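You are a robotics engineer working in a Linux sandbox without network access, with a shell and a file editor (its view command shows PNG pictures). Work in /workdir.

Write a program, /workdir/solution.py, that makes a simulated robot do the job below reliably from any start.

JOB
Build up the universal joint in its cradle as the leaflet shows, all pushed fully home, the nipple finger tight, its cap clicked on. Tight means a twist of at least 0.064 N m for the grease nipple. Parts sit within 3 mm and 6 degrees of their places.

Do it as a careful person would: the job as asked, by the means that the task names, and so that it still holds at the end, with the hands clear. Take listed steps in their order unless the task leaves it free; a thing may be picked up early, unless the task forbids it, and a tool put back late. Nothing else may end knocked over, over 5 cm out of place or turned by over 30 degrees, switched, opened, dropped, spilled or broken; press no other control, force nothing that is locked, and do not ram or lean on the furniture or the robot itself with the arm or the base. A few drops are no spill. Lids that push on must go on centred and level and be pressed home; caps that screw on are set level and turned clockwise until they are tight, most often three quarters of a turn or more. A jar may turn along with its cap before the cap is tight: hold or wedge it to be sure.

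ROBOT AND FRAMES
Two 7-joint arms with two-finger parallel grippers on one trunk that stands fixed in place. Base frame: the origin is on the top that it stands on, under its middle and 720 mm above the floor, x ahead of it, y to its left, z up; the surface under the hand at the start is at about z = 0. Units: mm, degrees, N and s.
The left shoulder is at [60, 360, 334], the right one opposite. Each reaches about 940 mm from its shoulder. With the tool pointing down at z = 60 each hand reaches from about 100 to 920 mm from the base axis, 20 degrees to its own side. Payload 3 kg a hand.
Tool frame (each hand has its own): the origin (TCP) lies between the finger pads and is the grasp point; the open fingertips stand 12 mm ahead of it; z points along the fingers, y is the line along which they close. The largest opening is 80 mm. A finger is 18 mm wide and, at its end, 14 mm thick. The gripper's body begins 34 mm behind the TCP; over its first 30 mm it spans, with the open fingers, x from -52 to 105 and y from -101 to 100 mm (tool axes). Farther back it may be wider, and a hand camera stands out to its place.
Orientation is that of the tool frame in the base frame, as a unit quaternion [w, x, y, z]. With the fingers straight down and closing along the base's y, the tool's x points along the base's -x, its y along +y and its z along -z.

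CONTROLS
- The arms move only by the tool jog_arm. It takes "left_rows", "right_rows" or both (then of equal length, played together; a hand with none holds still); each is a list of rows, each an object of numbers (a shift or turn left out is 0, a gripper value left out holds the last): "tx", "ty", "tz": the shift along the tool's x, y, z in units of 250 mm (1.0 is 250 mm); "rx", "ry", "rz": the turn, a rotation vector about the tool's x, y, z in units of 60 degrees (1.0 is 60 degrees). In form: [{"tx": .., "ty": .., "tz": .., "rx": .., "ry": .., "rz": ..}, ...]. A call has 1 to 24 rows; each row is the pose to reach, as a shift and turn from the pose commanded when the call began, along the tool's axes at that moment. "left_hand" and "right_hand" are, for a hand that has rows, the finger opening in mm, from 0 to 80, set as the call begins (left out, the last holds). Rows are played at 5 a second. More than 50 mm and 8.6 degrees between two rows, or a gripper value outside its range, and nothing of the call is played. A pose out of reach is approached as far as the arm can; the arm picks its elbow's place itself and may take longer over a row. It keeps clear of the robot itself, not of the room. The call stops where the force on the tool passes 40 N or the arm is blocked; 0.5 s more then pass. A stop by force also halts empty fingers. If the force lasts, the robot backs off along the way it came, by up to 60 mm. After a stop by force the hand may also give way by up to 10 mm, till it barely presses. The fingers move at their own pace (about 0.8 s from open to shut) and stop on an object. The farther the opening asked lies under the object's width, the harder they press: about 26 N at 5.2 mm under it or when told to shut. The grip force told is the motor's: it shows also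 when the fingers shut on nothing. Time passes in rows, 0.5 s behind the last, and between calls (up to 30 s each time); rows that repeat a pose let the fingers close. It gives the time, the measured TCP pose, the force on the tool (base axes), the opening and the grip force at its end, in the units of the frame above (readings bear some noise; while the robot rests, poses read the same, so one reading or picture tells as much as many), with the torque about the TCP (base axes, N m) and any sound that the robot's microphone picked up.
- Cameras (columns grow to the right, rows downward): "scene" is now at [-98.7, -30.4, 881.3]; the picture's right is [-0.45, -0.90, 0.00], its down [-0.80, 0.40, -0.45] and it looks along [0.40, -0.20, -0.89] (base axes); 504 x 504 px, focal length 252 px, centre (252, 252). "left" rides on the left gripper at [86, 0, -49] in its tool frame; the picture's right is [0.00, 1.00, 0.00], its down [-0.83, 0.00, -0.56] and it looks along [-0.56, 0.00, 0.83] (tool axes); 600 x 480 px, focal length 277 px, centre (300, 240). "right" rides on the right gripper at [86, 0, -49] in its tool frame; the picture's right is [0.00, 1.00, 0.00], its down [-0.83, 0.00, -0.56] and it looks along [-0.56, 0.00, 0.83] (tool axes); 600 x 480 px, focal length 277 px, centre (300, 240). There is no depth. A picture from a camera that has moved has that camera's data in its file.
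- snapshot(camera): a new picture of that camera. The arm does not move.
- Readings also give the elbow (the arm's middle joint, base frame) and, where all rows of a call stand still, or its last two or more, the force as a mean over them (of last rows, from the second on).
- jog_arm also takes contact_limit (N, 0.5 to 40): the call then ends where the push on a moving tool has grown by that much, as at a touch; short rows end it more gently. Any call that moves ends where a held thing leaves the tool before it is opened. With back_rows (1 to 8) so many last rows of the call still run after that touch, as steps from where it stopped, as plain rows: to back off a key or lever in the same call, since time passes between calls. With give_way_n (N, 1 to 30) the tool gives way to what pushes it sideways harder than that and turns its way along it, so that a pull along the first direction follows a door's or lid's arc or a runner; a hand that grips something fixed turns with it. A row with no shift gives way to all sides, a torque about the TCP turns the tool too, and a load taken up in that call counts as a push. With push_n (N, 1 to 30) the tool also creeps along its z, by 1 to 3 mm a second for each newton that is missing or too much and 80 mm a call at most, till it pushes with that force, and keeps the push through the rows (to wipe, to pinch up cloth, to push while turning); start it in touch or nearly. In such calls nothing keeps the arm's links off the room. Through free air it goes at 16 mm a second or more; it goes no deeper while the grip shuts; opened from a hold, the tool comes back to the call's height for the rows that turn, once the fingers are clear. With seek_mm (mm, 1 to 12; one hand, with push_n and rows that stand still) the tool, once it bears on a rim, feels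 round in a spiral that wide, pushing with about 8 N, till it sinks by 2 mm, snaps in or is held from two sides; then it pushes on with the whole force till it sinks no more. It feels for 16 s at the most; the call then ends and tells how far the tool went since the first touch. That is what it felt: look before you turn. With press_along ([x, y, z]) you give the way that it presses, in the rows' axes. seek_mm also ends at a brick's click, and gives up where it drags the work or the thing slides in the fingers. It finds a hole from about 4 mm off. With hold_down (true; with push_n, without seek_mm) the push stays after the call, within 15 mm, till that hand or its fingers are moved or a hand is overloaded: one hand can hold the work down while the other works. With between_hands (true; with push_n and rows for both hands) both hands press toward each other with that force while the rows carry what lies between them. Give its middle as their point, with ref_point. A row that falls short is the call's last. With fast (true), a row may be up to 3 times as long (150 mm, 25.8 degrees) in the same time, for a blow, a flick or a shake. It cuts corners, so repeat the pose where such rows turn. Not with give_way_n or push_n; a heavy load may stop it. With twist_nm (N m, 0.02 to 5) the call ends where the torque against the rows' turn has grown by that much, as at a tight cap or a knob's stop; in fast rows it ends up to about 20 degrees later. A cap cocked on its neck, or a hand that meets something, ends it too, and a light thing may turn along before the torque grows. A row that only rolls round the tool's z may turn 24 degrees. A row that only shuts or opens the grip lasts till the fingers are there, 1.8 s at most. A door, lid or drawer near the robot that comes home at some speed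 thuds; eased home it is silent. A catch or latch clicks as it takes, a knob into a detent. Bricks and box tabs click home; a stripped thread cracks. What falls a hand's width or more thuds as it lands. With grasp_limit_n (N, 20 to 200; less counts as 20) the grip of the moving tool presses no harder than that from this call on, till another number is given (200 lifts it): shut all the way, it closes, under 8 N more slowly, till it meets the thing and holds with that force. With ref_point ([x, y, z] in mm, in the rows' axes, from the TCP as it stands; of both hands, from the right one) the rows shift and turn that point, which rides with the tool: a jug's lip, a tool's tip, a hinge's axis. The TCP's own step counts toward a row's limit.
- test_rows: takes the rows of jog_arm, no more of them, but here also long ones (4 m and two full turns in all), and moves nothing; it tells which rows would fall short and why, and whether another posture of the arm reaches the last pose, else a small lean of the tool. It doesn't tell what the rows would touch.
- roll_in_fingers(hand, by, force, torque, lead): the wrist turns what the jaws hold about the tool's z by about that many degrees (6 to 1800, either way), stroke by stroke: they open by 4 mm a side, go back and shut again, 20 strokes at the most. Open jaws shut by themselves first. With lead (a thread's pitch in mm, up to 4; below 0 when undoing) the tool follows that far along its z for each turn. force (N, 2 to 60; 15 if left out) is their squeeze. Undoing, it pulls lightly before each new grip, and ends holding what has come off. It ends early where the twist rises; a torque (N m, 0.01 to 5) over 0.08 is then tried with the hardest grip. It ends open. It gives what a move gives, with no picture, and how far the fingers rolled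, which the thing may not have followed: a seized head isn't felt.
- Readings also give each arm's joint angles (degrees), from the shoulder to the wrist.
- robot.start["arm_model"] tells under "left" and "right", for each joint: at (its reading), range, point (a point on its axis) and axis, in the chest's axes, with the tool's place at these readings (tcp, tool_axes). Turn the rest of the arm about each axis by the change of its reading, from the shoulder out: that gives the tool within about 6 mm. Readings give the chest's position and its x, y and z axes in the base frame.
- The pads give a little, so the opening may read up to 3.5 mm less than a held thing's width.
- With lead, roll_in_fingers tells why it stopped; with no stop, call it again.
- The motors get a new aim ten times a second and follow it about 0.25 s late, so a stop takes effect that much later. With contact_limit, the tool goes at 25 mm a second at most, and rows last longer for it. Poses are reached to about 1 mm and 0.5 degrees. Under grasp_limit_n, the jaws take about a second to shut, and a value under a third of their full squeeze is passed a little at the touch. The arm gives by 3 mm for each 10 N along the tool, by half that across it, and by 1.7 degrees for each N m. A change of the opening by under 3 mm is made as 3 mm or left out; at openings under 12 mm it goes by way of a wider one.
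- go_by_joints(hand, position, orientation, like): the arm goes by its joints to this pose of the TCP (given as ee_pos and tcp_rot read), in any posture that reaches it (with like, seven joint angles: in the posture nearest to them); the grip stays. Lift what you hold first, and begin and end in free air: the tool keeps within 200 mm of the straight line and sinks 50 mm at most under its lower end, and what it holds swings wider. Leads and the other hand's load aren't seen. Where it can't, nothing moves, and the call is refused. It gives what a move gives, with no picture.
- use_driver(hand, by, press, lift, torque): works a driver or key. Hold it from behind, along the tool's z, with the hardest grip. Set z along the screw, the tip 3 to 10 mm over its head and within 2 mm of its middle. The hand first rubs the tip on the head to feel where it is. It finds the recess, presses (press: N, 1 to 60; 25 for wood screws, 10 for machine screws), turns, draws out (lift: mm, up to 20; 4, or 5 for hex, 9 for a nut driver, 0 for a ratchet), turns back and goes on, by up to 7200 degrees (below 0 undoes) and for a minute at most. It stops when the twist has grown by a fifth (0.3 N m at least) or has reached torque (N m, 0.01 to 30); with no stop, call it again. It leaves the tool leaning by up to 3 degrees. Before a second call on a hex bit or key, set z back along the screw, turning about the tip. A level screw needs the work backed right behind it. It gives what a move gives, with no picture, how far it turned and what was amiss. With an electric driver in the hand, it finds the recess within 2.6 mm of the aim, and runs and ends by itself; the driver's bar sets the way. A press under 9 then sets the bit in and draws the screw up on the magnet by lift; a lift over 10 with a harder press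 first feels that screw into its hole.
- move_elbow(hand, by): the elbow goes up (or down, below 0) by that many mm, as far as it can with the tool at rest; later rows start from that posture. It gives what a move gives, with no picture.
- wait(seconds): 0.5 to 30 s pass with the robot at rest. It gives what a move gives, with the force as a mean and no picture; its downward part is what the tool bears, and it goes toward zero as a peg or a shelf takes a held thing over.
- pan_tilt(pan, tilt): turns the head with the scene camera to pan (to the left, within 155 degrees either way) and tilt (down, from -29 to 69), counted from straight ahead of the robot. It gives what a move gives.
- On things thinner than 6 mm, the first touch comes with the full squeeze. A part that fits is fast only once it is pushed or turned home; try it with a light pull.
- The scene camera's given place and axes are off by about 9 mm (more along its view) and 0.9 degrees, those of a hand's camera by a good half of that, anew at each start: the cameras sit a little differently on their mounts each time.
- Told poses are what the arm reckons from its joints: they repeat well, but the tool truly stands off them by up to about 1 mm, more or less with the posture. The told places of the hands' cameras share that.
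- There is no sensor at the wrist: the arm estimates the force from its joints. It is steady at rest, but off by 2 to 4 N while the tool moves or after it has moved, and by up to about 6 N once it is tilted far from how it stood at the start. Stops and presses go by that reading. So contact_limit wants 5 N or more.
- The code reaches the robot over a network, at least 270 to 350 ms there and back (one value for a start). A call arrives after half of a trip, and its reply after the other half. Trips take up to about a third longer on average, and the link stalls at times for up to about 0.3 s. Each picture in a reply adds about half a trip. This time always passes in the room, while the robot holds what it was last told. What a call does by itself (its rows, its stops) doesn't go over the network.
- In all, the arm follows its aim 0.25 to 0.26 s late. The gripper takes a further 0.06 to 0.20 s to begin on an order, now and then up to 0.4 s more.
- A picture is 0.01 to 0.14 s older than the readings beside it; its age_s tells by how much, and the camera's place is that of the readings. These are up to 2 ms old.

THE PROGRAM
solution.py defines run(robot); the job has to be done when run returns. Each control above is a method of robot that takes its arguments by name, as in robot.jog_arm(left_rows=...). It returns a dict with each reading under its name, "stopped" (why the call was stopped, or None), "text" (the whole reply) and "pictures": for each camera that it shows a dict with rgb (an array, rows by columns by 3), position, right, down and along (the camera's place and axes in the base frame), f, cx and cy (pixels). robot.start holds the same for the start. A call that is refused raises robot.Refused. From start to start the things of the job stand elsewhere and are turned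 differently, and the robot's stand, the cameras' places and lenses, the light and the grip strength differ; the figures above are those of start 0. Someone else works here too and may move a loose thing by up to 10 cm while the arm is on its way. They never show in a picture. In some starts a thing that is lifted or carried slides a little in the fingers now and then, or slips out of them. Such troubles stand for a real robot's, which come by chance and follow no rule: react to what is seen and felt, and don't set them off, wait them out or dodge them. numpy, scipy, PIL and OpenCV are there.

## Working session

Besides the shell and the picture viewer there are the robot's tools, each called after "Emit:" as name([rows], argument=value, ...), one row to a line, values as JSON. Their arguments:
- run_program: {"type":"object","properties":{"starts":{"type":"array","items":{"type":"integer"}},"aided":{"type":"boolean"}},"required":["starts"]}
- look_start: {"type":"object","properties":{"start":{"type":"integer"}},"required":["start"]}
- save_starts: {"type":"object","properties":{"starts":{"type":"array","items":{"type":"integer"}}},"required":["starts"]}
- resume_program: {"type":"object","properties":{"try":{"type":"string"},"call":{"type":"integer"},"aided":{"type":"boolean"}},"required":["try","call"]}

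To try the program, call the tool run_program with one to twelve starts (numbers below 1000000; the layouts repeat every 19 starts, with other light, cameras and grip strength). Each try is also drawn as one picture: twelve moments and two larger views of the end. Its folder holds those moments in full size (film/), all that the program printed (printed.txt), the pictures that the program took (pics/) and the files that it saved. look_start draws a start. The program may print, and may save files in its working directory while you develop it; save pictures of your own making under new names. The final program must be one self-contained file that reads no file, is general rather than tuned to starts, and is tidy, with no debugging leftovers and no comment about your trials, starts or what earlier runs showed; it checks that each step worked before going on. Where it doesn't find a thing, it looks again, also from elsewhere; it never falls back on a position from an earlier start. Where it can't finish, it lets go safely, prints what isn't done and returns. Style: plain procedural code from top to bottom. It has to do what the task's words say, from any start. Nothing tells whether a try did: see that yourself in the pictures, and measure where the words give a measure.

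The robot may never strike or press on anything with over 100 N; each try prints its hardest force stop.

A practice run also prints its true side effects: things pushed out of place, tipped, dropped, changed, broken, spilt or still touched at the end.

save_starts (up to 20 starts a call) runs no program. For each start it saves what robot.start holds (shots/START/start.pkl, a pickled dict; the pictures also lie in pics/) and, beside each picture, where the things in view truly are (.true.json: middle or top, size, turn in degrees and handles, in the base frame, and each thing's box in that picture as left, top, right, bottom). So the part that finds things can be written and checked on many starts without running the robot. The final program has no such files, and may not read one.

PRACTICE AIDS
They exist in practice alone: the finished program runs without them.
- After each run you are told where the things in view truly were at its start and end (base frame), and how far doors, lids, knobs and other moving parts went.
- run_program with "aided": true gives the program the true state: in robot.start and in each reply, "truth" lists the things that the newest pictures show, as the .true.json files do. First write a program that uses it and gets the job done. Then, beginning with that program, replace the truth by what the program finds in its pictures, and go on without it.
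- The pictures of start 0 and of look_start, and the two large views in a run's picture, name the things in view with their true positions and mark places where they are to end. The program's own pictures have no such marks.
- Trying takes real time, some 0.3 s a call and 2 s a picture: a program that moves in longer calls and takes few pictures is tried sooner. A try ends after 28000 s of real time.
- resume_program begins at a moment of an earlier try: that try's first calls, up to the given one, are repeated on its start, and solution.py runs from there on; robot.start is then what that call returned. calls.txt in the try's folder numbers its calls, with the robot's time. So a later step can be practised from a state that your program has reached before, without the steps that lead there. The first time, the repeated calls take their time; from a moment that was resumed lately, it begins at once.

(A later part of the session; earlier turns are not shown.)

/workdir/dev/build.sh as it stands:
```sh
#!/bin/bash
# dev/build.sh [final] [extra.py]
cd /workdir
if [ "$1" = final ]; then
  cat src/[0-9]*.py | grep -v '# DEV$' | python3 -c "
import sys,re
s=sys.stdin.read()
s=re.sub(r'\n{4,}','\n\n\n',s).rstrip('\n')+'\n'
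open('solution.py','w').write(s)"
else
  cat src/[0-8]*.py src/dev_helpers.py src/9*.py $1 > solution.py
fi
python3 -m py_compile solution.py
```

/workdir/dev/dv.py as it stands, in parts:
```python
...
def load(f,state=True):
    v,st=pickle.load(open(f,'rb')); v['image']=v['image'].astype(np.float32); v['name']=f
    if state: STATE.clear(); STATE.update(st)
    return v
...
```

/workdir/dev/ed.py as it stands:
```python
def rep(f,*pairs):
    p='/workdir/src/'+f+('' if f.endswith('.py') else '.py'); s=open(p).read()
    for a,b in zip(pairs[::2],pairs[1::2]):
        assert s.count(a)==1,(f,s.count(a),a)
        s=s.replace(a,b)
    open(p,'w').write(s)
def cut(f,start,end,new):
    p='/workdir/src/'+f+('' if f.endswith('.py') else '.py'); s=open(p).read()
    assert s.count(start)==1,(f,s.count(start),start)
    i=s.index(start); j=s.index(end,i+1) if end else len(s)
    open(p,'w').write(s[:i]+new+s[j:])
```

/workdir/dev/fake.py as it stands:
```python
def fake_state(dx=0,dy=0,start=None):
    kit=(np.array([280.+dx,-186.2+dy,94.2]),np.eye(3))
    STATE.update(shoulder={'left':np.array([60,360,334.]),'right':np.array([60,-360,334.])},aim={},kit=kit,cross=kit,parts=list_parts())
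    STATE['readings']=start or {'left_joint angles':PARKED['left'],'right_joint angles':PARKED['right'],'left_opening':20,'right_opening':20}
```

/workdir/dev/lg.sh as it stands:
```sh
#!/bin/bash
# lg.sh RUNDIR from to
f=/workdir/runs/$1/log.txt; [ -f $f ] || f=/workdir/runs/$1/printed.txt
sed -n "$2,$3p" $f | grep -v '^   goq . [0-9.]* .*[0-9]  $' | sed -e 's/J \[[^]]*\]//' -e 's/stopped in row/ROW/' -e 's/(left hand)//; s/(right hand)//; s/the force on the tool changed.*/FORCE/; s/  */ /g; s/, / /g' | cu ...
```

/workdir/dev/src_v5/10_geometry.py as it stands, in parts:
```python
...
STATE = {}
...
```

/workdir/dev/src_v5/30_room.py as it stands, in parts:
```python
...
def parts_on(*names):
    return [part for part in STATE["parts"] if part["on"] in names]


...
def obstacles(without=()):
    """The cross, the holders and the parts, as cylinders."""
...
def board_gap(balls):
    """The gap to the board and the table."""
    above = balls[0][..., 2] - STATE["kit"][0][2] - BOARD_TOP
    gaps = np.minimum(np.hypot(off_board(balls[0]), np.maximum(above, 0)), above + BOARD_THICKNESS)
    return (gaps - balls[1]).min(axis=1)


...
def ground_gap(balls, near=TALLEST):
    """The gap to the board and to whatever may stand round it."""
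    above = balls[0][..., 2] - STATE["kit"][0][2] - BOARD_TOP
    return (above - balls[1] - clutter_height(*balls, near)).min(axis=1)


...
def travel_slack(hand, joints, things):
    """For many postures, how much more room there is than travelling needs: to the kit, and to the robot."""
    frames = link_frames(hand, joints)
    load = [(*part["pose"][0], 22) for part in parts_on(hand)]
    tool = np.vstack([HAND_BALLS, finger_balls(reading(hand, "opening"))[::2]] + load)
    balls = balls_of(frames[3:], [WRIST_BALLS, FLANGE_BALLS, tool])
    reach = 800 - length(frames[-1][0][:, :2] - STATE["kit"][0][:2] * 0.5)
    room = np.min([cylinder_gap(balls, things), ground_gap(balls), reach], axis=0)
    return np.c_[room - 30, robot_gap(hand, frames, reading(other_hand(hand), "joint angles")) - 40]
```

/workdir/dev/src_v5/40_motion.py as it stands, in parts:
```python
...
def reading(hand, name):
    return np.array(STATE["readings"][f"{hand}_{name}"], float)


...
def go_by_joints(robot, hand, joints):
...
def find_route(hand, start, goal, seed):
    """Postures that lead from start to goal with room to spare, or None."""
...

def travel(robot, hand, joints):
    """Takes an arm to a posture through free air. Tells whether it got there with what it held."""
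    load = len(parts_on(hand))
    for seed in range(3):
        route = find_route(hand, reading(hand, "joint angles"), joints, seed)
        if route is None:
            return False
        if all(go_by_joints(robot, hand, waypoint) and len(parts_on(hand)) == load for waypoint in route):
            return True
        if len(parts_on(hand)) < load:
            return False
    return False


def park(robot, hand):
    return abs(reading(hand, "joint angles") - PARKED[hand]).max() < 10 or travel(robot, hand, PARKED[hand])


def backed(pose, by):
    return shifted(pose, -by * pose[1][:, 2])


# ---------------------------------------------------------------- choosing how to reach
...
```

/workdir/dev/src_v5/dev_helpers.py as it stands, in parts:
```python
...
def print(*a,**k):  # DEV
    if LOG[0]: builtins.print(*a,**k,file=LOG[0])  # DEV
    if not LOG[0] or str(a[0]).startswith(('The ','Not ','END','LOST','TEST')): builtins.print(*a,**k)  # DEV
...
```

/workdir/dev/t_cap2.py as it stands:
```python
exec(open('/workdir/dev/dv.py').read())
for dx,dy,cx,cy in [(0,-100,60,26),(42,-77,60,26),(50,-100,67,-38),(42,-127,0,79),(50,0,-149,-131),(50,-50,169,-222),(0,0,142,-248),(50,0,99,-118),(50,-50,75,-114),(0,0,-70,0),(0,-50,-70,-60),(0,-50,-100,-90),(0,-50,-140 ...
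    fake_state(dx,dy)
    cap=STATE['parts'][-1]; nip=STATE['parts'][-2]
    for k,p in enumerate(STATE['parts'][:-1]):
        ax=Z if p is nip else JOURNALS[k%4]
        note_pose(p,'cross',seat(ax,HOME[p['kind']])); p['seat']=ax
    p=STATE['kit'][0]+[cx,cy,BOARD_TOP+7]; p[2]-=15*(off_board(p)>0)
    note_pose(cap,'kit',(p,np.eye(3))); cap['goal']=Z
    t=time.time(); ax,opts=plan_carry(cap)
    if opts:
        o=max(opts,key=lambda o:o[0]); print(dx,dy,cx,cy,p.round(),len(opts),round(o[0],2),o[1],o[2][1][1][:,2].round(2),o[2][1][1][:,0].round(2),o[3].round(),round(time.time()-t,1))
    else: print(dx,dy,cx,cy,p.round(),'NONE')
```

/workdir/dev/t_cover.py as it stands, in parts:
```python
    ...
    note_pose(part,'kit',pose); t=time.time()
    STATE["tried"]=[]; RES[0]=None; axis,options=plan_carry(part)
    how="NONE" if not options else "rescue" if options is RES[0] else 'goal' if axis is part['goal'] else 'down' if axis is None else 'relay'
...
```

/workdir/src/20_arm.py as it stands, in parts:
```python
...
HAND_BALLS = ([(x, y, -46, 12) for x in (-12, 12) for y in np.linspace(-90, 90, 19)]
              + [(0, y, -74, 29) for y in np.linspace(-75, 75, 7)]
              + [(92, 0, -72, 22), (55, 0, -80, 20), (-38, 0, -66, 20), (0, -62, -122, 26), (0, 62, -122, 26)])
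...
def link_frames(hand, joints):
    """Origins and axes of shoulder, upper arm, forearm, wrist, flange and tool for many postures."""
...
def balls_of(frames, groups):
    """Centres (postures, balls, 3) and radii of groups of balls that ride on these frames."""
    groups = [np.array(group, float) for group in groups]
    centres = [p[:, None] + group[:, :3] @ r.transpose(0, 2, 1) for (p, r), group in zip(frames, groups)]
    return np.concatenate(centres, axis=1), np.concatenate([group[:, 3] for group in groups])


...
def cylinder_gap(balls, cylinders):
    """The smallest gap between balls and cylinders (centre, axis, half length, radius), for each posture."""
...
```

```bash
cd /workdir; sed -n '26,66p;165,174p' runs/037_start20/log.txt | cut -c1-330
```

```text
   plan [0. 1. 0.] 30 1.14 1.14
   begin left merit 1.14 at [ 428.9 -108.5   40.3] z [-0. -0. -1.] x [-0.  1. -0.]
   goq l 49.1 [424.2, -204.8, 150.1] e [0.3, 0.3, -0.1, 0.1] F [0.5, -0.8, 0.6] op 70.4 0.1 J [52, 39, 3, 88, 12, 63, 6] 1  
   goq l 51.3 [429.0, -108.5, 100.8] e [0.1, -0.1, 0.5, 0.3] F [-1.5, -0.9, 1.1] op 70.4 0.0 J [54, 28, -2, 117, 2, 35, -40] 0  
   resting v9 dust ring [429.51 -86.82  33.21] [ 0.66  0.07 -0.05] [ 1. -0. -0.]      support 0.88 contrast 0.93
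   jog l 56.5 [429.7, -108.2, 40.0] e [0.2, 0.2, -0.2, 0.1] F [-0.2, 0.7, 0.8] op 17.6 0.1 J [53, 36, -1, 116, 2, 29, -40]   
   jog l 58.4 [429.9, -108.1, 40.1] e [0.4, 0.3, -0.1, 0.1] F [0.0, 0.6, 1.0] op 4.6 21.5 J [53, 36, -1, 116, 2, 29, -40]   
   jog l 60.5 [429.4, -108.1, 115.4] e [-0.4, 0.3, 0.2, 0.1] F [-1.3, -0.4, -0.7] op 4.6 21.6 J [53, 26, -1, 117, 1, 37, -39]   
   begin left merit -0.20 at [ 431.5 -200.8  123.3] z [-0.87 -0.5  -0.  ] x [-0.5   0.87  0.  ]
   goq l 62.5 [375.4, -158.8, 49.6] e [0.3, -0.3, 1.1, 0.3] F [-1.8, -2.4, 5.6] op 4.6 20.6 J [31, 48, 22, 96, 20, 62, -36] 0  
   goq l 63.8 [373.9, -166.2, 55.6] e [-1.7, 26.5, -28.2, 21.7] F [0.0, -2.2, -0.1] op 4.6 20.7 J [29, 50, 24, 94, 22, 63, -36] 10 {'stopped (left hand)': 'the force on the tool passed its limit at 40 N (the readings are from after the stop); the commanded pose is now the measured one'} stopped (left hand): the force on the tool
   goq l 65.2 [372.8, -178.0, 65.8] e [-58.7, 22.8, -97.5, 41.7] F [-0.4, -2.1, 1.4] op 4.6 20.9 J [27, 52, 27, 91, 26, 67, -35] 20 {'stopped (left hand)': 'the force on the tool passed its limit at 40 N (the readings are from after the stop); the commanded pose is now the measured one'} stopped (left hand): the force on the too
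   goq l 66.8 [431.4, -200.3, 163.2] e [-0.1, 0.5, -0.1, 0.2] F [-0.2, -2.4, 0.5] op 4.6 21.4 J [10, 70, 44, 74, 40, 87, -34] 0  
   jog l 69.1 [431.7, -200.7, 123.5] e [0.2, 0.1, 0.2, 0.2] F [-0.4, -1.8, 1.0] op 4.6 21.0 J [12, 75, 43, 70, 38, 87, -36]   
   jog l 71.1 [431.6, -200.7, 123.3] e [0.1, 0.1, -0.0, 0.2] F [-0.3, -1.7, 1.2] op 59.8 0.0 J [12, 75, 43, 70, 38, 87, -36]  {'heard': 'thud'} 
   jog l 73.2 [483.7, -170.1, 122.5] e [0.2, 0.7, -0.8, 0.3] F [-0.7, -1.8, 0.0] op 59.8 0.1 J [11, 79, 41, 59, 36, 95, -32]   
TEST dropped dust ring [ 415. -186.  123.] [([414.0, -184.0, 18.0], 123.0, 180)]
   begin left merit 0.93 at [ 268.4 -268.2  306.3] z [ 0.48  0.28 -0.83] x [0.72 0.41 0.56]
   goq l 79.4 [333.2, -213.0, 120.7] e [5.1, 2.8, -0.3, 1.1] F [9.1, 7.1, 0.2] op 61.2 2.3 J [42, 54, 25, 72, 0, 89, -45] 0  
   goq l 80.9 [311.1, -224.9, 165.9] e [42.7, 43.3, -140.4, 43.9] F [-4.4, -1.3, 0.5] op 59.8 0.1 J [53, 44, 19, 77, -12, 87, -49] 23 {'stopped (left hand)': 'the force on the tool passed its limit at 40 N (the readings are from after the stop); the commanded pose is now the measured one'} stopped (left hand): the force on the t
   goq l 82.6 [269.1, -268.3, 306.6] e [0.7, -0.1, 0.3, 0.3] F [-1.5, 1.5, -1.0] op 59.8 0.1 J [73, 29, 10, 83, -36, 84, -59] 1  
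   kit [ 315.77 -246.2    94.48] [-0.04  0.04  0.02] [0.81]
   begin left merit 0.91 at [ 381.8 -284.4  127.1] z [ 0.48  0.28 -0.83] x [0.72 0.41 0.56]
   goq l 90.3 [325.3, -282.9, 251.4] e [-0.1, 0.6, -0.7, 0.2] F [-2.8, 1.9, 0.3] op 59.8 0.2 J [76, 37, 0, 78, -32, 78, -63] 1  
   goq l 91.7 [381.9, -284.6, 127.6] e [0.1, -0.2, 0.5, 0.1] F [-2.0, 1.5, -0.3] op 59.8 0.1 J [77, 50, -9, 77, -30, 65, -63] 1  
   jog l 93.8 [381.9, -284.6, 127.5] e [0.1, -0.2, 0.4, 0.1] F [-2.2, 1.4, -0.2] op 79.9 0.0 J [77, 49, -9, 77, -30, 64, -63]   
   jog l 96.6 [415.7, -184.0, 127.3] e [-0.6, -0.2, 0.2, 0.3] F [-2.2, 1.6, -0.5] op 79.9 0.0 J [74, 36, -11, 101, -36, 52, -61]   
   jog l 99.5 [312.1, -162.7, 127.2] e [0.0, 0.3, 0.1, 0.3] F [-2.3, 1.7, -0.8] op 79.9 0.2 J [81, 28, -10, 114, -37, 53, -51]   
   examined [ 401. -196.   25.] [11, 12, 13] None [('dust ring', [399.0, -195.0, 18.0], 123.0, 180)]
   loose dust ring 0.85 [0.85, 0.85, 0.82] [ 399.4 -194.1   18. ] [0. 0. 1.] [0.86 0.75 0.81] [0.91 0.83 0.89]
   begin left merit 0.36 at [ 428.8 -227.1   41. ] z [-0.7  -0.45 -0.55] x [-0.55 -0.15  0.82]
   goq l 113.5 [341.1, -154.4, 137.6] e [0.8, 0.3, -0.1, 0.3] F [-1.8, 2.4, -0.2] op 79.9 0.0 J [70, 29, -3, 106, -21, 62, -33] 1  
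   goq l 115.4 [364.6, -151.9, 103.4] e [-46.0, 34.5, 8.6, 57.4] F [0.8, 0.1, -0.8] op 79.9 0.0 J [59, 37, -1, 97, 4, 68, -8] 30 {'stopped (left hand)': 'the force on the tool passed its limit at 40 N (the readings are from after the stop); the commanded pose is now the measured one'} stopped (left hand): the force on the tool p
   goq l 116.8 [363.8, -148.3, 98.3] e [-99.8, 56.1, 24.6, 85.7] F [-0.8, 4.0, 2.6] op 79.9 0.1 J [58, 38, 0, 96, 7, 69, -6] 44 {'stopped (left hand)': 'the force on the tool passed its limit at 43 N (the readings are from after the stop); the commanded pose is now the measured one'} stopped (left hand): the force on the tool pa
   goq l 118.2 [362.3, -145.3, 94.7] e [-101.3, 59.1, 21.0, 80.9] F [-0.2, 3.2, 2.9] op 79.9 0.0 J [56, 39, 0, 96, 10, 71, -5] 43 {'stopped (left hand)': 'the force on the tool passed its limit at 43 N (the readings are from after the stop); the commanded pose is now the measured one'} stopped (left hand): the force on the tool 
   begin left merit 0.35 at [ 428.8 -227.1   41. ] z [-0.7  -0.45 -0.55] x [-0.55 -0.15  0.82]
   goq l 119.6 [361.5, -148.5, 134.7] e [-3.9, 8.4, 0.4, 3.0] F [-10.8, 29.8, 12.5] op 76.8 0.0 J [46, 37, 10, 93, 10, 77, 6] 2  
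   goq l 120.8 [362.8, -148.6, 136.3] e [-29.2, 37.2, 60.1, 33.8] F [0.7, -1.8, -0.4] op 79.9 0.0 J [44, 38, 12, 93, 10, 77, 4] 26 {'stopped (left hand)': 'the force on the tool passed its limit at 56 N (the readings are from after the stop); the commanded pose is now the measured one'} stopped (left hand): the force on the tool
   goq l 122.5 [391.9, -181.9, 78.0] e [0.7, 0.5, -0.6, 0.3] F [-0.3, -0.6, -0.2] op 77.0 0.0 J [28, 53, 28, 85, 13, 70, 29] 0  
   goq l 124.1 [464.0, -204.0, 73.9] e [0.4, 0.4, 0.2, 0.3] F [0.9, -0.8, 0.1] op 77.0 0.2 J [13, 67, 43, 78, 16, 64, 54] 0  
   resting v14 dust ring [ 398.61 -194.66   17.78] [-0.74 -0.58 -0.2 ] [-0.01 -0.    1.  ]      support 0.70 contrast 0.90
   plan [0. 1. 0.] 24 1.25 1.25
   begin left merit 1.25 at [413.6 -39.5  39.9] z [-0. -0. -1.] x [ 0.  1. -0.]
   goq l 351.7 [413.5, -39.2, 100.0] e [-0.2, 0.2, 0.1, 0.2] F [-0.5, -0.2, 1.6] op 25.5 0.0 J [45, 20, 3, 131, -2, 29, -40] 3  
   resting v41 seal [413.79 -18.13  32.92] [ 0.14 -0.27  0.05] [ 1.  0. -0.]      support 0.92 contrast 0.63
   jog l 356.5 [413.7, -39.7, 39.4] e [-0.2, 0.0, -0.5, 0.2] F [-1.4, -0.4, 1.6] op 18.7 0.1 J [47, 29, 1, 129, -2, 22, -40]   
   jog l 358.4 [413.7, -39.7, 39.6] e [-0.2, 0.0, -0.3, 0.2] F [-1.6, -0.3, 1.8] op 5.7 21.3 J [47, 29, 1, 129, -2, 22, -40]   
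   jog l 360.5 [413.7, -39.5, 114.8] e [-0.2, 0.2, -0.1, 0.2] F [-0.1, -0.1, -0.6] op 5.7 20.8 J [46, 18, 2, 131, -2, 31, -40]   
   jog l 362.6 [413.8, -39.7, 114.7] e [-0.1, -0.0, -0.2, 0.2] F [-0.2, -0.1, -0.5] op 59.8 0.2 J [46, 18, 2, 131, -2, 31, -40]   
   jog l 364.5 [413.3, -39.6, 175.0] e [-0.6, 0.0, 0.1, 0.2] F [-1.1, -0.4, 0.3] op 59.8 0.1 J [45, 11, 3, 130, -1, 39, -40]   
TEST dropped seal [ 275. -152.  124.] [([413.0, -19.0, 33.0], -91.0, 90)]
```

```bash
cd /workdir; cat > dev/t.py <<'EOF'
exec(open('/workdir/dev/dv.py').read())
load('/workdir/runs/037_start20/v009.pkl')
STATE['readings']['left_opening']=4.6
for f,qs in (('v009',([53,26,-1,117,1,37,-39],[31,48,22,96,20,62,-36],[29,50,24,94,22,63,-36],[10,70,44,74,40,87,-34])),('v013',([70,29,-3,106,-21,62,-33],[59,37,-1,97,4,68,-8],[46,37,10,93,10,77,6],[28,53,28,85,13,70,29],[13,67,43,78,16,64,54]))):
    if f=='v013': load('/workdir/runs/037_start20/v013.pkl')
    for q in qs:
        q=np.array([q],float); fr=link_frames('left',q); things=obstacles()
        builtins.print(q[0],'tcp',fr[-1][0][0].round(),'z',fr[-1][1][0][:,2].round(2),'x',fr[-1][1][0][:,0].round(2),'slack',travel_slack('left',q,things).round(),'hand',cylinder_gap(balls_of(fr[5:],[HAND_BALLS]),things).round(),'elbow',fr[2][0][0].round(),'wrist',fr[3][0][0].round())
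EOF
python3 dev/t.py; ls runs/037_start20/film | head -20
```

```text
[ 53.  26.  -1. 117.   1.  37. -39.] tcp [ 428. -111.  118.] z [-0. -0. -1.] x [ 0.01  1.   -0.  ] slack [[ 27. 169.]] hand [65.] elbow [189. 191. 582.] wrist [373. -42. 325.]
[ 31.  48.  22.  96.  20.  62. -36.] tcp [ 373. -157.   50.] z [-0.64 -0.11 -0.76] x [-0.27  0.96  0.09] slack [[-31. 165.]] hand [13.] elbow [289. 186. 489.] wrist [448. -80. 248.]
[ 29.  50.  24.  94.  22.  63. -36.] tcp [ 376. -166.   52.] z [-0.67 -0.16 -0.72] x [-0.31  0.95  0.08] slack [[-34. 164.]] hand [16.] elbow [298. 190. 479.] wrist [458. -80. 243.]
[ 10.  70.  44.  74.  40.  87. -34.] tcp [ 434. -200.  166.] z [-0.87 -0.5  -0.  ] x [-0.5   0.87 -0.  ] slack [[-96. 162.]] hand [70.] elbow [363. 248. 386.] wrist [576. -34. 216.]
[ 70.  29.  -3. 106. -21.  62. -33.] tcp [ 337. -159.  142.] z [ 0.22  0.36 -0.91] x [0.34 0.84 0.42] slack [[14. 72.]] hand [55.] elbow [141. 150. 571.] wrist [ 273. -153.  358.]
[59. 37. -1. 97.  4. 68. -8.] tcp [ 366. -149.  105.] z [-0.24  0.29 -0.93] x [-0.39  0.84  0.37] slack [[-28. 153.]] hand [29.] elbow [193. 141. 537.] wrist [ 371. -141.  329.]
[46. 37. 10. 93. 10. 77.  6.] tcp [ 365. -149.  140.] z [-0.47  0.2  -0.86] x [-0.59  0.65  0.47] slack [[  3. 167.]] hand [66.] elbow [227. 166. 538.] wrist [ 417. -127.  357.]
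[28. 53. 28. 85. 13. 70. 29.] tcp [ 392. -186.   79.] z [-0.66 -0.09 -0.75] x [-0.74  0.28  0.62] slack [[-31. 166.]] hand [28.] elbow [304. 187. 466.] wrist [ 478. -106.  271.]
[13. 67. 43. 78. 16. 64. 54.] tcp [ 457. -208.   77.] z [-0.71 -0.45 -0.55] x [-0.54 -0.15  0.82] slack [[-48. 166.]] hand [53.] elbow [354. 234. 402.] wrist [543. -60. 223.]
00_0s.png
01_23s.png
02_62s.png
03_83s.png
04_120s.png
05_177s.png
06_220s.png
07_313s.png
08_368s.png
09_450s.png
10_594s.png
11_641s.png
```

```bash
cd /workdir; python3 - <<'EOF'
exec(open('/workdir/dev/ed.py').read())
rep('30_room','''    """For many postures, how much more room there is than travelling needs: to the kit, and to the robot."""''',
'''    """For many postures, how much more room of each sort there is than travelling needs."""''',
'''    room = np.min([cylinder_gap(balls, things), ground_gap(balls), reach], axis=0)
    return np.c_[room - 30,''','''    rooms = np.c_[cylinder_gap(balls, things), board_gap(balls), ground_gap(balls, 15), ground_gap(balls), reach]
    return np.c_[rooms - 30,''')
cut('40_motion','def travel(robot','def park(','''def travel(robot, hand, joints):
    """Takes an arm to a posture through free air. Tells whether it got there with what it held."""
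    load = len(parts_on(hand))
    for seed in range(3):
        route = find_route(hand, reading(hand, "joint angles"), joints, seed)
        if route is None:
            return False
        for waypoint in route:
            before = reading(hand, "joint angles")
            reached = go_by_joints(robot, hand, waypoint)
            if len(parts_on(hand)) < load:
                return False
            if not reached:
                break
        else:
            return True
        if "force" in str(STATE["readings"]["stopped"]):
            go_by_joints(robot, hand, before)
    return False


''')
EOF
sed -i 's/axis,options=plan_carry(part)/_,axis,options=plan_carry(part)/; s/_,_,/_,/' dev/t_cover.py; sed -i 's/ax,opts=plan_carry/_,ax,opts=plan_carry/' dev/t_cap2.py
dev/build.sh; cat dev/mock_all.sh; time dev/mock_all.sh 2>&1 | tail -20
```

```text
#!/bin/bash
cd /workdir
one(){ python3 dev/mock.py $@ > /tmp/mock_$1_$2.txt 2>&1; echo "layout $@: $(grep -a '   plan' /tmp/mock_$1_$2.txt | awk '{printf "%s%s ",($2=="None"?"D":""),$NF}') | $(grep -ac '^STEP' /tmp/mock_$1_$2.txt) steps; $(tail -3 /tmp/mock_$1_$2.txt | tr '\n' ' ' | cut -c1-110)"; }
(one 0 0 142 -248; one 50 0 -149 -131; one 0 -50 -14 -88; one 0 -150 0 79) & (one 50 -50 75 -114; one 0 -100 60 26; one 50 -100 67 -38); wait
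layout 50 -50 75 -114: 1.07 1.16 1.15 1.15 1.14 1.26 1.27 1.27 1.0 0.29 0.98 0.81 1.03 1.07  | 38 steps; The universal joint is built up. END 780.3 calls 287 think 25.75584909400001 hold 236.09130775699836 pics 92 
layout 0 0 142 -248: 1.08 1.18 1.16 1.17 1.15 1.09 1.23 1.28 0.41 0.53 0.41 0.81 1.26 0.92  | 38 steps; The universal joint is built up. END 775.2 calls 283 think 28.606301191000043 hold 240.96925974141257 pics 92 
layout 0 -100 60 26: 1.06 1.16 1.16 1.15 1.14 1.27 1.28 1.27 0.79 0.86 0.27 0.81 0.96 0.94  | 38 steps; The universal joint is built up. END 822.1 calls 304 think 24.897439249999955 hold 240.1099143135154 pics 96 
layout 50 0 -149 -131: 1.08 1.17 1.21 1.15 1.14 1.17 1.3 1.27 1.1 0.94 0.86 0.8 1.13 -0.3  | 38 steps; The universal joint is built up. END 814.3 calls 306 think 27.809113298000018 hold 235.94055910103327 pics 92 
layout 50 -100 67 -38: 1.06 1.16 1.15 1.14 1.12 1.26 1.26 1.25 0.61 0.46 0.95 0.85 0.94 0.94  | 38 steps; The universal joint is built up. END 808.7 calls 307 think 24.76131987200001 hold 236.51022337139793 pics 92 
layout 0 -50 -14 -88: 1.07 1.16 1.16 1.17 1.16 1.27 1.3 1.25 -0.19 1.13 0.6 0.41 0.65 1.12 -0.04  | 40 steps; The universal joint is built up. END 874.1 calls 329 think 41.01266886200005 hold 255.70534182548803 pics 96 
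layout 0 -150 0 79: 0.59 1.15 1.15 1.15 0.6 1.26 1.25 1.23 -0.05 1.12 0.9 0.5 0.84 0.89 0.82  | 40 steps; The universal joint is built up. END 906.2 calls 347 think 34.80175854100001 hold 253.91850608457364 pics 100 
real	2m15.403s
user	3m27.296s
sys	0m5.369s
```

Emit:
run_program(starts=[26,29,33,35,1048,1053,21,23,30,2000,2001,2002], aided=true)

```text
start 26: the program ran to its end; ended at 909 s after 384 calls; force stops 0; side effects: none; picture: runs/038_start26/film.png
truly, at the start (base frame, mm): 
truly, at the end (base frame, mm): dust ring middle [331.0, -153.0, 94.0], turned -1.0 degrees; rubber seal middle [331.0, -147.0, 94.0], turned -1.0 degrees; needle cup middle [274.0, -185.0, 94.0], turned 89.0 degrees; dust ring middle [329.0, -220.0, 94.0], turned 179.0 degrees; rubber seal middle [369.0, -187.0, 94.0], turned -91.0 degrees; needle cup middle [386.0, -187.0, 94.0], turned -92.0 degrees; dust ring middle [363.0, -187.0, 94.0], turned -91.0 degrees; rubber seal middle [329.0, -225.0, 94.0], turned 179.0 degrees; needle cup middle [329.0, -242.0, 94.0], turned 179.0 degrees; dust ring middle [296.0, -185.0, 94.0], turned 88.0 degrees; rubber seal middle [291.0, -185.0, 94.0], turned 89.0 degrees; needle cup middle [331.0, -131.0, 94.0], turned -1.0 degrees; grease nipple middle [330.0, -186.0, 117.0], turned -180.0 degrees; dust cap middle [330.0, -186.0, 127.0], turned -138.0 degrees; wing nut middle [350.0, 341.0, 157.0], turned -90.0 degrees; copper washer middle [350.0, 341.0, 143.0], turned -90.0 degrees
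The universal joint is built up.
END 908.6 calls 384

start 29: the program ran to its end; ended at 973 s after 423 calls; force stops 0; side effects: none; picture: runs/038_start29/film.png
truly, at the start (base frame, mm): dust ring middle [255.0, -87.0, 33.0], turned -90.0 degrees; rubber seal middle [255.0, -7.0, 33.0], turned -90.0 degrees; needle cup middle [265.0, -385.0, 34.0], turned -90.0 degrees; dust ring middle [313.0, -87.0, 33.0], turned -90.0 degrees; rubber seal middle [313.0, -7.0, 33.0], turned -90.0 degrees; needle cup middle [265.0, -465.0, 34.0], turned -90.0 degrees; dust ring middle [371.0, -87.0, 33.0], turned -90.0 degrees; rubber seal middle [371.0, -7.0, 33.0], turned -90.0 degrees; needle cup middle [350.0, -385.0, 34.0], turned -90.0 degrees; dust ring middle [429.0, -87.0, 33.0], turned -90.0 degrees; rubber seal middle [429.0, -8.0, 33.0], turned -90.0 degrees; needle cup middle [350.0, -465.0, 34.0], turned -90.0 degrees; grease nipple middle [435.0, -386.0, 33.0], turned -90.0 degrees; dust cap middle [499.0, -458.0, 7.0], turned -71.0 degrees; lorry joint cross middle [330.0, -236.0, 94.0], turned -90.0 degrees; pebble middle [650.0, -77.0, 5.0], turned 53.0 degrees
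truly, at the end (base frame, mm): dust ring middle [330.0, -202.0, 94.0], turned 0.0 degrees; rubber seal middle [369.0, -237.0, 94.0], turned -90.0 degrees; needle cup middle [274.0, -236.0, 94.0], turned 90.0 degrees; dust ring middle [364.0, -237.0, 94.0], turned -91.0 degrees; rubber seal middle [330.0, -197.0, 94.0], turned 0.0 degrees; needle cup middle [331.0, -180.0, 94.0], turned 0.0 degrees; dust ring middle [330.0, -270.0, 94.0], turned 179.0 degrees; rubber seal middle [291.0, -236.0, 94.0], turned 90.0 degrees; needle cup middle [386.0, -237.0, 94.0], turned -90.0 degrees; dust ring middle [296.0, -236.0, 94.0], turned 89.0 degrees; rubber seal middle [330.0, -275.0, 94.0], turned 179.0 degrees; needle cup middle [330.0, -292.0, 94.0], turned 179.0 degrees; grease nipple middle [330.0, -236.0, 117.0], turned 121.0 degrees; dust cap middle [330.0, -236.0, 127.0], turned -43.0 degrees; wing nut middle [350.0, 291.0, 157.0], turned -90.0 degrees; copper washer middle [350.0, 291.0, 143.0], turned -90.0 degrees
The seal has slipped out of the fingers.
The universal joint is built up.
END 972.7 calls 423

start 33: the program ran to its end; ended at 931 s after 407 calls; force stops 0; side effects: none; picture: runs/038_start33/film.png
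truly, at the start (base frame, mm): 
truly, at the end (base frame, mm): dust ring middle [330.0, -152.0, 94.0], turned -1.0 degrees; rubber seal middle [330.0, -147.0, 94.0], turned -1.0 degrees; needle cup middle [274.0, -185.0, 94.0], turned 89.0 degrees; dust ring middle [329.0, -219.0, 94.0], turned 179.0 degrees; rubber seal middle [370.0, -187.0, 94.0], turned -91.0 degrees; needle cup middle [386.0, -187.0, 94.0], turned -91.0 degrees; dust ring middle [364.0, -186.0, 94.0], turned -91.0 degrees; rubber seal middle [329.0, -225.0, 94.0], turned 179.0 degrees; needle cup middle [331.0, -130.0, 94.0], turned -1.0 degrees; dust ring middle [296.0, -185.0, 94.0], turned 89.0 degrees; rubber seal middle [291.0, -185.0, 94.0], turned 89.0 degrees; needle cup middle [329.0, -241.0, 94.0], turned 179.0 degrees; grease nipple middle [330.0, -186.0, 117.0], turned 60.0 degrees; dust cap middle [330.0, -186.0, 127.0], turned 128.0 degrees; wing nut middle [350.0, 341.0, 157.0], turned -90.0 degrees; copper washer middle [350.0, 341.0, 143.0], turned -90.0 degrees
The universal joint is built up.
END 930.8 calls 407

start 35: the program ran to its end; ended at 1331 s after 540 calls; force stops 1, the hardest at 40 N; side effects: none; picture: runs/038_start35/film.png
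truly, at the start (base frame, mm): 
truly, at the end (base frame, mm): dust ring middle [280.0, -152.0, 94.0], turned -1.0 degrees; rubber seal middle [281.0, -147.0, 94.0], turned -1.0 degrees; needle cup middle [281.0, -130.0, 94.0], turned -1.0 degrees; dust ring middle [313.0, -187.0, 94.0], turned -91.0 degrees; rubber seal middle [319.0, -187.0, 94.0], turned -91.0 degrees; needle cup middle [335.0, -187.0, 94.0], turned -91.0 degrees; dust ring middle [279.0, -220.0, 94.0], turned -1.0 degrees; rubber seal middle [279.0, -225.0, 94.0], turned 179.0 degrees; needle cup middle [224.0, -185.0, 94.0], turned 89.0 degrees; dust ring middle [246.0, -186.0, 94.0], turned 89.0 degrees; rubber seal middle [241.0, -185.0, 94.0], turned 89.0 degrees; needle cup middle [279.0, -242.0, 94.0], turned 180.0 degrees; grease nipple middle [280.0, -186.0, 117.0], turned 123.0 degrees; dust cap middle [280.0, -186.0, 127.0], turned -81.0 degrees; wing nut middle [300.0, 341.0, 157.0], turned -90.0 degrees; copper washer middle [300.0, 341.0, 143.0], turned -90.0 degrees
The dust ring has slipped out of the fingers.
The universal joint is built up.
END 1330.8 calls 540

start 1048: the program ran to its end; ended at 2656 s after 1237 calls; force stops 0; side effects: none; picture: runs/038_start1048/film.png
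truly, at the start (base frame, mm): 
truly, at the end (base frame, mm): dust ring middle [330.0, -153.0, 94.0], turned 0.0 degrees; rubber seal middle [330.0, -147.0, 94.0], turned 0.0 degrees; needle cup middle [274.0, -186.0, 94.0], turned 89.0 degrees; dust ring middle [330.0, -220.0, 94.0], turned 179.0 degrees; rubber seal middle [369.0, -186.0, 94.0], turned -91.0 degrees; needle cup middle [386.0, -187.0, 94.0], turned -91.0 degrees; dust ring middle [363.0, -186.0, 94.0], turned -90.0 degrees; rubber seal middle [329.0, -225.0, 94.0], turned 179.0 degrees; needle cup middle [329.0, -242.0, 94.0], turned 179.0 degrees; dust ring middle [296.0, -186.0, 94.0], turned 90.0 degrees; rubber seal middle [291.0, -186.0, 94.0], turned 90.0 degrees; needle cup middle [330.0, -130.0, 94.0], turned -1.0 degrees; grease nipple middle [330.0, -186.0, 117.0], turned 104.0 degrees; dust cap middle [181.0, -317.0, 7.0], turned 173.0 degrees; wing nut middle [350.0, 341.0, 157.0], turned -90.0 degrees; copper washer middle [350.0, 341.0, 143.0], turned -90.0 degrees
The dust ring has slipped out of the fingers.
The seal has slipped out of the fingers.
The nipple has slipped out of the fingers.
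Not finished: a cap could not be fitted, and the steps after it are left undone.
END 2655.7 calls 1237

start 1053: the program ran to its end; ended at 896 s after 379 calls; force stops 0; side effects: none; picture: runs/038_start1053/film.png
truly, at the start (base frame, mm): 
truly, at the end (base frame, mm): dust ring middle [280.0, -153.0, 94.0], turned 0.0 degrees; rubber seal middle [280.0, -147.0, 94.0], turned -1.0 degrees; needle cup middle [280.0, -131.0, 94.0], turned -1.0 degrees; dust ring middle [313.0, -187.0, 94.0], turned -90.0 degrees; rubber seal middle [319.0, -187.0, 94.0], turned -90.0 degrees; needle cup middle [335.0, -187.0, 94.0], turned -90.0 degrees; dust ring middle [280.0, -220.0, 94.0], turned 180.0 degrees; rubber seal middle [279.0, -226.0, 94.0], turned 180.0 degrees; needle cup middle [224.0, -186.0, 94.0], turned 90.0 degrees; dust ring middle [246.0, -186.0, 94.0], turned 90.0 degrees; rubber seal middle [241.0, -186.0, 94.0], turned 90.0 degrees; needle cup middle [279.0, -243.0, 94.0], turned 179.0 degrees; grease nipple middle [280.0, -187.0, 117.0], turned 94.0 degrees; dust cap middle [280.0, -187.0, 127.0], turned -104.0 degrees; wing nut middle [300.0, 341.0, 157.0], turned -90.0 degrees; copper washer middle [300.0, 341.0, 143.0], turned -90.0 degrees
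The universal joint is built up.
END 896.3 calls 379

start 21: the program ran to its end; ended at 973 s after 435 calls; force stops 0; side effects: none; picture: runs/038_start21/film.png
truly, at the start (base frame, mm): 
truly, at the end (base frame, mm): dust ring middle [318.0, -224.0, 94.0], turned -1.0 degrees; rubber seal middle [318.0, -219.0, 94.0], turned -1.0 degrees; needle cup middle [262.0, -257.0, 94.0], turned 89.0 degrees; dust ring middle [351.0, -258.0, 94.0], turned -91.0 degrees; rubber seal middle [356.0, -258.0, 94.0], turned -91.0 degrees; needle cup middle [318.0, -202.0, 94.0], turned -1.0 degrees; dust ring middle [317.0, -291.0, 94.0], turned 179.0 degrees; rubber seal middle [278.0, -257.0, 94.0], turned 89.0 degrees; needle cup middle [373.0, -259.0, 94.0], turned -91.0 degrees; dust ring middle [284.0, -257.0, 94.0], turned 89.0 degrees; rubber seal middle [316.0, -297.0, 94.0], turned 179.0 degrees; needle cup middle [316.0, -313.0, 94.0], turned 179.0 degrees; grease nipple middle [317.0, -258.0, 117.0], turned 90.0 degrees; dust cap middle [317.0, -258.0, 127.0], turned 29.0 degrees; wing nut middle [300.0, 241.0, 157.0], turned -90.0 degrees; copper washer middle [300.0, 241.0, 143.0], turned -90.0 degrees
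The universal joint is built up.
END 972.9 calls 435

start 23: the program ran to its end; ended at 1070 s after 479 calls; force stops 0; side effects: none; picture: runs/038_start23/film.png
truly, at the start (base frame, mm): 
truly, at the end (base frame, mm): dust ring middle [318.0, -274.0, 94.0], turned -1.0 degrees; rubber seal middle [319.0, -269.0, 94.0], turned -1.0 degrees; needle cup middle [262.0, -307.0, 94.0], turned 89.0 degrees; dust ring middle [351.0, -309.0, 94.0], turned -91.0 degrees; rubber seal middle [357.0, -309.0, 94.0], turned -91.0 degrees; needle cup middle [373.0, -309.0, 94.0], turned -91.0 degrees; dust ring middle [317.0, -341.0, 94.0], turned 179.0 degrees; rubber seal middle [279.0, -307.0, 94.0], turned 89.0 degrees; needle cup middle [319.0, -252.0, 94.0], turned -1.0 degrees; dust ring middle [284.0, -307.0, 94.0], turned 89.0 degrees; rubber seal middle [317.0, -347.0, 94.0], turned 179.0 degrees; needle cup middle [316.0, -363.0, 94.0], turned 179.0 degrees; grease nipple middle [318.0, -308.0, 117.0], turned 118.0 degrees; dust cap middle [318.0, -308.0, 127.0], turned 35.0 degrees; ball stud middle [544.0, 462.0, 16.0], turned to -0.0 degrees (shut 0.0, open 22.0); ball joint middle [580.0, 447.0, 14.0], turned 122.0 degrees
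truly, parts that move: ball stud turns from 0 (shut) to 22 (open) degrees: -0 at the start, -0 to -0 on the way, -0 at the end
The universal joint is built up.
END 1070.1 calls 479

start 30: the program ran to its end; ended at 1156 s after 517 calls; force stops 0; side effects: none; picture: runs/038_start30/film.png
truly, at the start (base frame, mm): needle cup middle [215.0, -385.0, 34.0], turned -90.0 degrees; rubber seal middle [263.0, -7.0, 33.0], turned -90.0 degrees; needle cup middle [215.0, -465.0, 34.0], turned -90.0 degrees; dust ring middle [321.0, -87.0, 33.0], turned -90.0 degrees; needle cup middle [300.0, -385.0, 34.0], turned -90.0 degrees; dust ring middle [379.0, -87.0, 33.0], turned -90.0 degrees; rubber seal middle [379.0, -7.0, 33.0], turned -90.0 degrees; needle cup middle [300.0, -465.0, 34.0], turned -90.0 degrees; grease nipple middle [385.0, -386.0, 33.0], turned -90.0 degrees; dust cap middle [266.0, -324.0, 22.0], turned -54.0 degrees; pebble middle [600.0, -77.0, 5.0], turned 53.0 degrees; pebble middle [605.0, -16.0, 4.0], turned -71.0 degrees; lorry joint cross middle [280.0, -236.0, 94.0], turned -90.0 degrees; pebble middle [561.0, -247.0, 4.0], turned -13.0 degrees; leaflet middle [771.0, 6.0, 133.0], turned -97.0 degrees; flange nut middle [492.0, -275.0, 7.0], turned 0.0 degrees
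truly, at the end (base frame, mm): dust ring middle [280.0, -202.0, 94.0], turned -1.0 degrees; rubber seal middle [280.0, -197.0, 94.0], turned -1.0 degrees; needle cup middle [335.0, -237.0, 94.0], turned -91.0 degrees; dust ring middle [313.0, -236.0, 94.0], turned -91.0 degrees; rubber seal middle [319.0, -237.0, 94.0], turned -91.0 degrees; needle cup middle [224.0, -235.0, 94.0], turned 88.0 degrees; dust ring middle [279.0, -269.0, 94.0], turned 179.0 degrees; rubber seal middle [241.0, -235.0, 94.0], turned 89.0 degrees; needle cup middle [281.0, -180.0, 94.0], turned -1.0 degrees; dust ring middle [246.0, -235.0, 94.0], turned 89.0 degrees; rubber seal middle [279.0, -275.0, 94.0], turned 179.0 degrees; needle cup middle [279.0, -292.0, 94.0], turned 179.0 degrees; dust cap middle [283.0, -234.0, 132.0], turned 47.0 degrees; wing nut middle [300.0, 291.0, 157.0], turned -90.0 degrees; copper washer middle [300.0, 291.0, 143.0], turned -90.0 degrees; filter cover middle [300.0, 291.0, 106.0], turned -90.0 degrees
truly, parts that move: ball stud turns from 0 (shut) to 22 (open) degrees: -0 at the start, -0 to -0 on the way, -0 at the end
LOST cap [0. 0. 1.] 1130.8
The universal joint is built up.
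END 1156.2 calls 517

start 2000: the program ran to its end; ended at 1132 s after 496 calls; force stops 0; side effects: none; picture: runs/038_start2000/film.png
truly, at the start (base frame, mm): 
truly, at the end (base frame, mm): dust ring middle [280.0, -153.0, 94.0], turned -1.0 degrees; rubber seal middle [280.0, -148.0, 94.0], turned -1.0 degrees; needle cup middle [280.0, -131.0, 94.0], turned -1.0 degrees; dust ring middle [313.0, -187.0, 94.0], turned -91.0 degrees; rubber seal middle [319.0, -187.0, 94.0], turned -91.0 degrees; needle cup middle [335.0, -187.0, 94.0], turned -91.0 degrees; dust ring middle [279.0, -220.0, 94.0], turned 179.0 degrees; rubber seal middle [280.0, -226.0, 94.0], turned 179.0 degrees; needle cup middle [224.0, -186.0, 94.0], turned 89.0 degrees; dust ring middle [246.0, -186.0, 94.0], turned 89.0 degrees; rubber seal middle [241.0, -186.0, 94.0], turned 89.0 degrees; needle cup middle [279.0, -242.0, 94.0], turned 179.0 degrees; grease nipple middle [280.0, -187.0, 117.0], turned 62.0 degrees; dust cap middle [280.0, -187.0, 127.0], turned -147.0 degrees; wing nut middle [300.0, 341.0, 157.0], turned -90.0 degrees; copper washer middle [300.0, 341.0, 143.0], turned -90.0 degrees
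The universal joint is built up.
END 1131.8 calls 496

start 2001: the program ran to its end; ended at 1004 s after 421 calls; force stops 0; side effects: none; picture: runs/038_start2001/film.png
truly, at the start (base frame, mm): 
truly, at the end (base frame, mm): dust ring middle [330.0, -202.0, 94.0], turned -1.0 degrees; rubber seal middle [330.0, -197.0, 94.0], turned -1.0 degrees; needle cup middle [274.0, -235.0, 94.0], turned 89.0 degrees; dust ring middle [363.0, -236.0, 94.0], turned -91.0 degrees; rubber seal middle [369.0, -236.0, 94.0], turned -91.0 degrees; needle cup middle [331.0, -180.0, 94.0], turned -1.0 degrees; dust ring middle [329.0, -269.0, 94.0], turned 179.0 degrees; rubber seal middle [329.0, -275.0, 94.0], turned 179.0 degrees; needle cup middle [385.0, -237.0, 94.0], turned -91.0 degrees; dust ring middle [296.0, -235.0, 94.0], turned 89.0 degrees; rubber seal middle [291.0, -235.0, 94.0], turned 89.0 degrees; needle cup middle [329.0, -291.0, 94.0], turned 179.0 degrees; grease nipple middle [330.0, -236.0, 117.0], turned 129.0 degrees; dust cap middle [330.0, -236.0, 127.0], turned -147.0 degrees; wing nut middle [350.0, 291.0, 157.0], turned -90.0 degrees; copper washer middle [350.0, 291.0, 143.0], turned -90.0 degrees
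The nipple has slipped out of the fingers.
The universal joint is built up.
END 1003.9 calls 421

start 2002: the program ran to its end; ended at 919 s after 388 calls; force stops 0; side effects: none; picture: runs/038_start2002/film.png
truly, at the start (base frame, mm): rubber seal middle [255.0, 43.0, 33.0], turned -90.0 degrees; needle cup middle [265.0, -335.0, 34.0], turned -90.0 degrees; dust ring middle [313.0, -37.0, 33.0], turned -90.0 degrees; needle cup middle [265.0, -415.0, 34.0], turned -90.0 degrees; dust ring middle [371.0, -37.0, 33.0], turned -90.0 degrees; needle cup middle [350.0, -335.0, 34.0], turned -90.0 degrees; dust ring middle [429.0, -37.0, 33.0], turned -90.0 degrees; rubber seal middle [429.0, 42.0, 33.0], turned -90.0 degrees; needle cup middle [350.0, -415.0, 34.0], turned -90.0 degrees; grease nipple middle [435.0, -336.0, 33.0], turned -90.0 degrees; dust cap middle [429.0, -304.0, 22.0], turned -139.0 degrees; leaflet middle [803.0, 53.0, 133.0], turned -89.0 degrees; pebble middle [655.0, 34.0, 4.0], turned -71.0 degrees; pebble middle [650.0, -27.0, 5.0], turned 53.0 degrees; new filter element middle [420.0, 166.0, 50.0], turned -90.0 degrees; lorry joint cross middle [330.0, -186.0, 94.0], turned -90.0 degrees
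truly, at the end (base frame, mm): dust ring middle [331.0, -153.0, 94.0], turned -1.0 degrees; rubber seal middle [369.0, -187.0, 94.0], turned -91.0 degrees; needle cup middle [274.0, -185.0, 94.0], turned 89.0 degrees; dust ring middle [329.0, -220.0, 94.0], turned 179.0 degrees; rubber seal middle [331.0, -147.0, 94.0], turned -1.0 degrees; needle cup middle [385.0, -187.0, 94.0], turned -92.0 degrees; dust ring middle [363.0, -187.0, 94.0], turned -91.0 degrees; rubber seal middle [329.0, -225.0, 94.0], turned 179.0 degrees; needle cup middle [331.0, -131.0, 94.0], turned -1.0 degrees; dust ring middle [296.0, -185.0, 94.0], turned 89.0 degrees; rubber seal middle [291.0, -185.0, 94.0], turned 89.0 degrees; needle cup middle [329.0, -242.0, 94.0], turned 179.0 degrees; grease nipple middle [330.0, -186.0, 117.0], turned 179.0 degrees; dust cap middle [330.0, -186.0, 127.0], turned -141.0 degrees; wing nut middle [350.0, 341.0, 157.0], turned -90.0 degrees; copper washer middle [350.0, 341.0, 143.0], turned -90.0 degrees
The universal joint is built up.
END 918.4 calls 388
```

```bash
cd /workdir; n=$(grep -n "^STEP cap" runs/038_start1048/log.txt | head -1 | cut -d: -f1); dev/lg.sh 038_start1048 $n $((n+75)) 220
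```

```text
STEP cap [0. 0. 1.] None None 1158.6 calls 493
 begin right merit 0.98 at [ 383.9 -158.4 317.5] z [-0.48 -0.28 -0.83] x [-0.72 -0.41 0.56]
 kit [ 325.4 -188.69 94.76] [-0.04 0.07 -0.16] []
 begin right merit 0.12 at [ 203.9 -311.3 103.3] z [-0.68 0.39 -0.62] x [-0.53 0.31 0.79]
 jog r 1187.4 [204.6 -310.7 102.9] e [0.7 0.6 -0.4 0.3] F [1.5 0.8 1.5] op 79.7 0.1 
 jog r 1190.0 [189.9 -416.1 103.5] e [0.1 0.6 0.2 0.2] F [0.7 2.2 1.0] op 79.7 0.0 
 jog r 1192.7 [296.8 -416.1 103.3] e [0.7 0.6 0.0 0.2] F [-1.1 1.6 1.9] op 79.7 0.0 
 examined [ 177. -318. 11.] [119 120 121] None [('dust cap' [181.0 -317.0 7.0] 173.0 0)]
 loose cap 0.86 [0.86 0.86 0.69] [ 180.5 -316.4 7.8] [0. 0. 1.] [0.67 0.77 0.72] [1. 1. 1.]
STEP cap [0. 0. 1.] None kit 1192.7 calls 508
 plan [0. 0. 1.] 6 -0.16 -0.16
 begin left merit -0.16 at [ 186.5 -316.4 17.3] z [-0.42 0. -0.91] x [ 0.91 0. -0.42]
 stroke refused [ 67. 50. 7. 83. 22. 58. -122.] left hand would fall short: row 3 (row 3: the arm would meet the robot's body; short by 17.0 mm and 0.0 degrees; another posture of the arm reaches the last pose)
 begin left merit -0.23 at [ 186.5 -316.4 17.3] z [-0.42 0. -0.91] x [ 0.91 0. -0.42]
 stroke refused [ 40. 60. 43. 83. -16. 57. -102.] left hand would fall short: row 2 3 (row 2: the arm would meet the robot's body; short by 4.0 mm and 0.0 degrees; another posture of the arm reaches the last pose)
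 begin left merit -0.49 at [ 186.5 -316.4 17.3] z [-0.42 0. -0.91] x [ 0.91 0. -0.42]
 stroke refused [-132. -55. -149. 84. -2. 55. -109.] left hand would fall short: row 3 (row 3: the arm would meet the robot's body; short by 7.0 mm and 0.0 degrees; another posture of the arm reaches the last pose)
STEP cap [0. 0. 1.] None None 1252.9 calls 542
 begin right merit 0.97 at [ 362.1 -134.8 317.6] z [-0.28 -0.48 -0.83] x [-0.41 -0.72 0.56]
```

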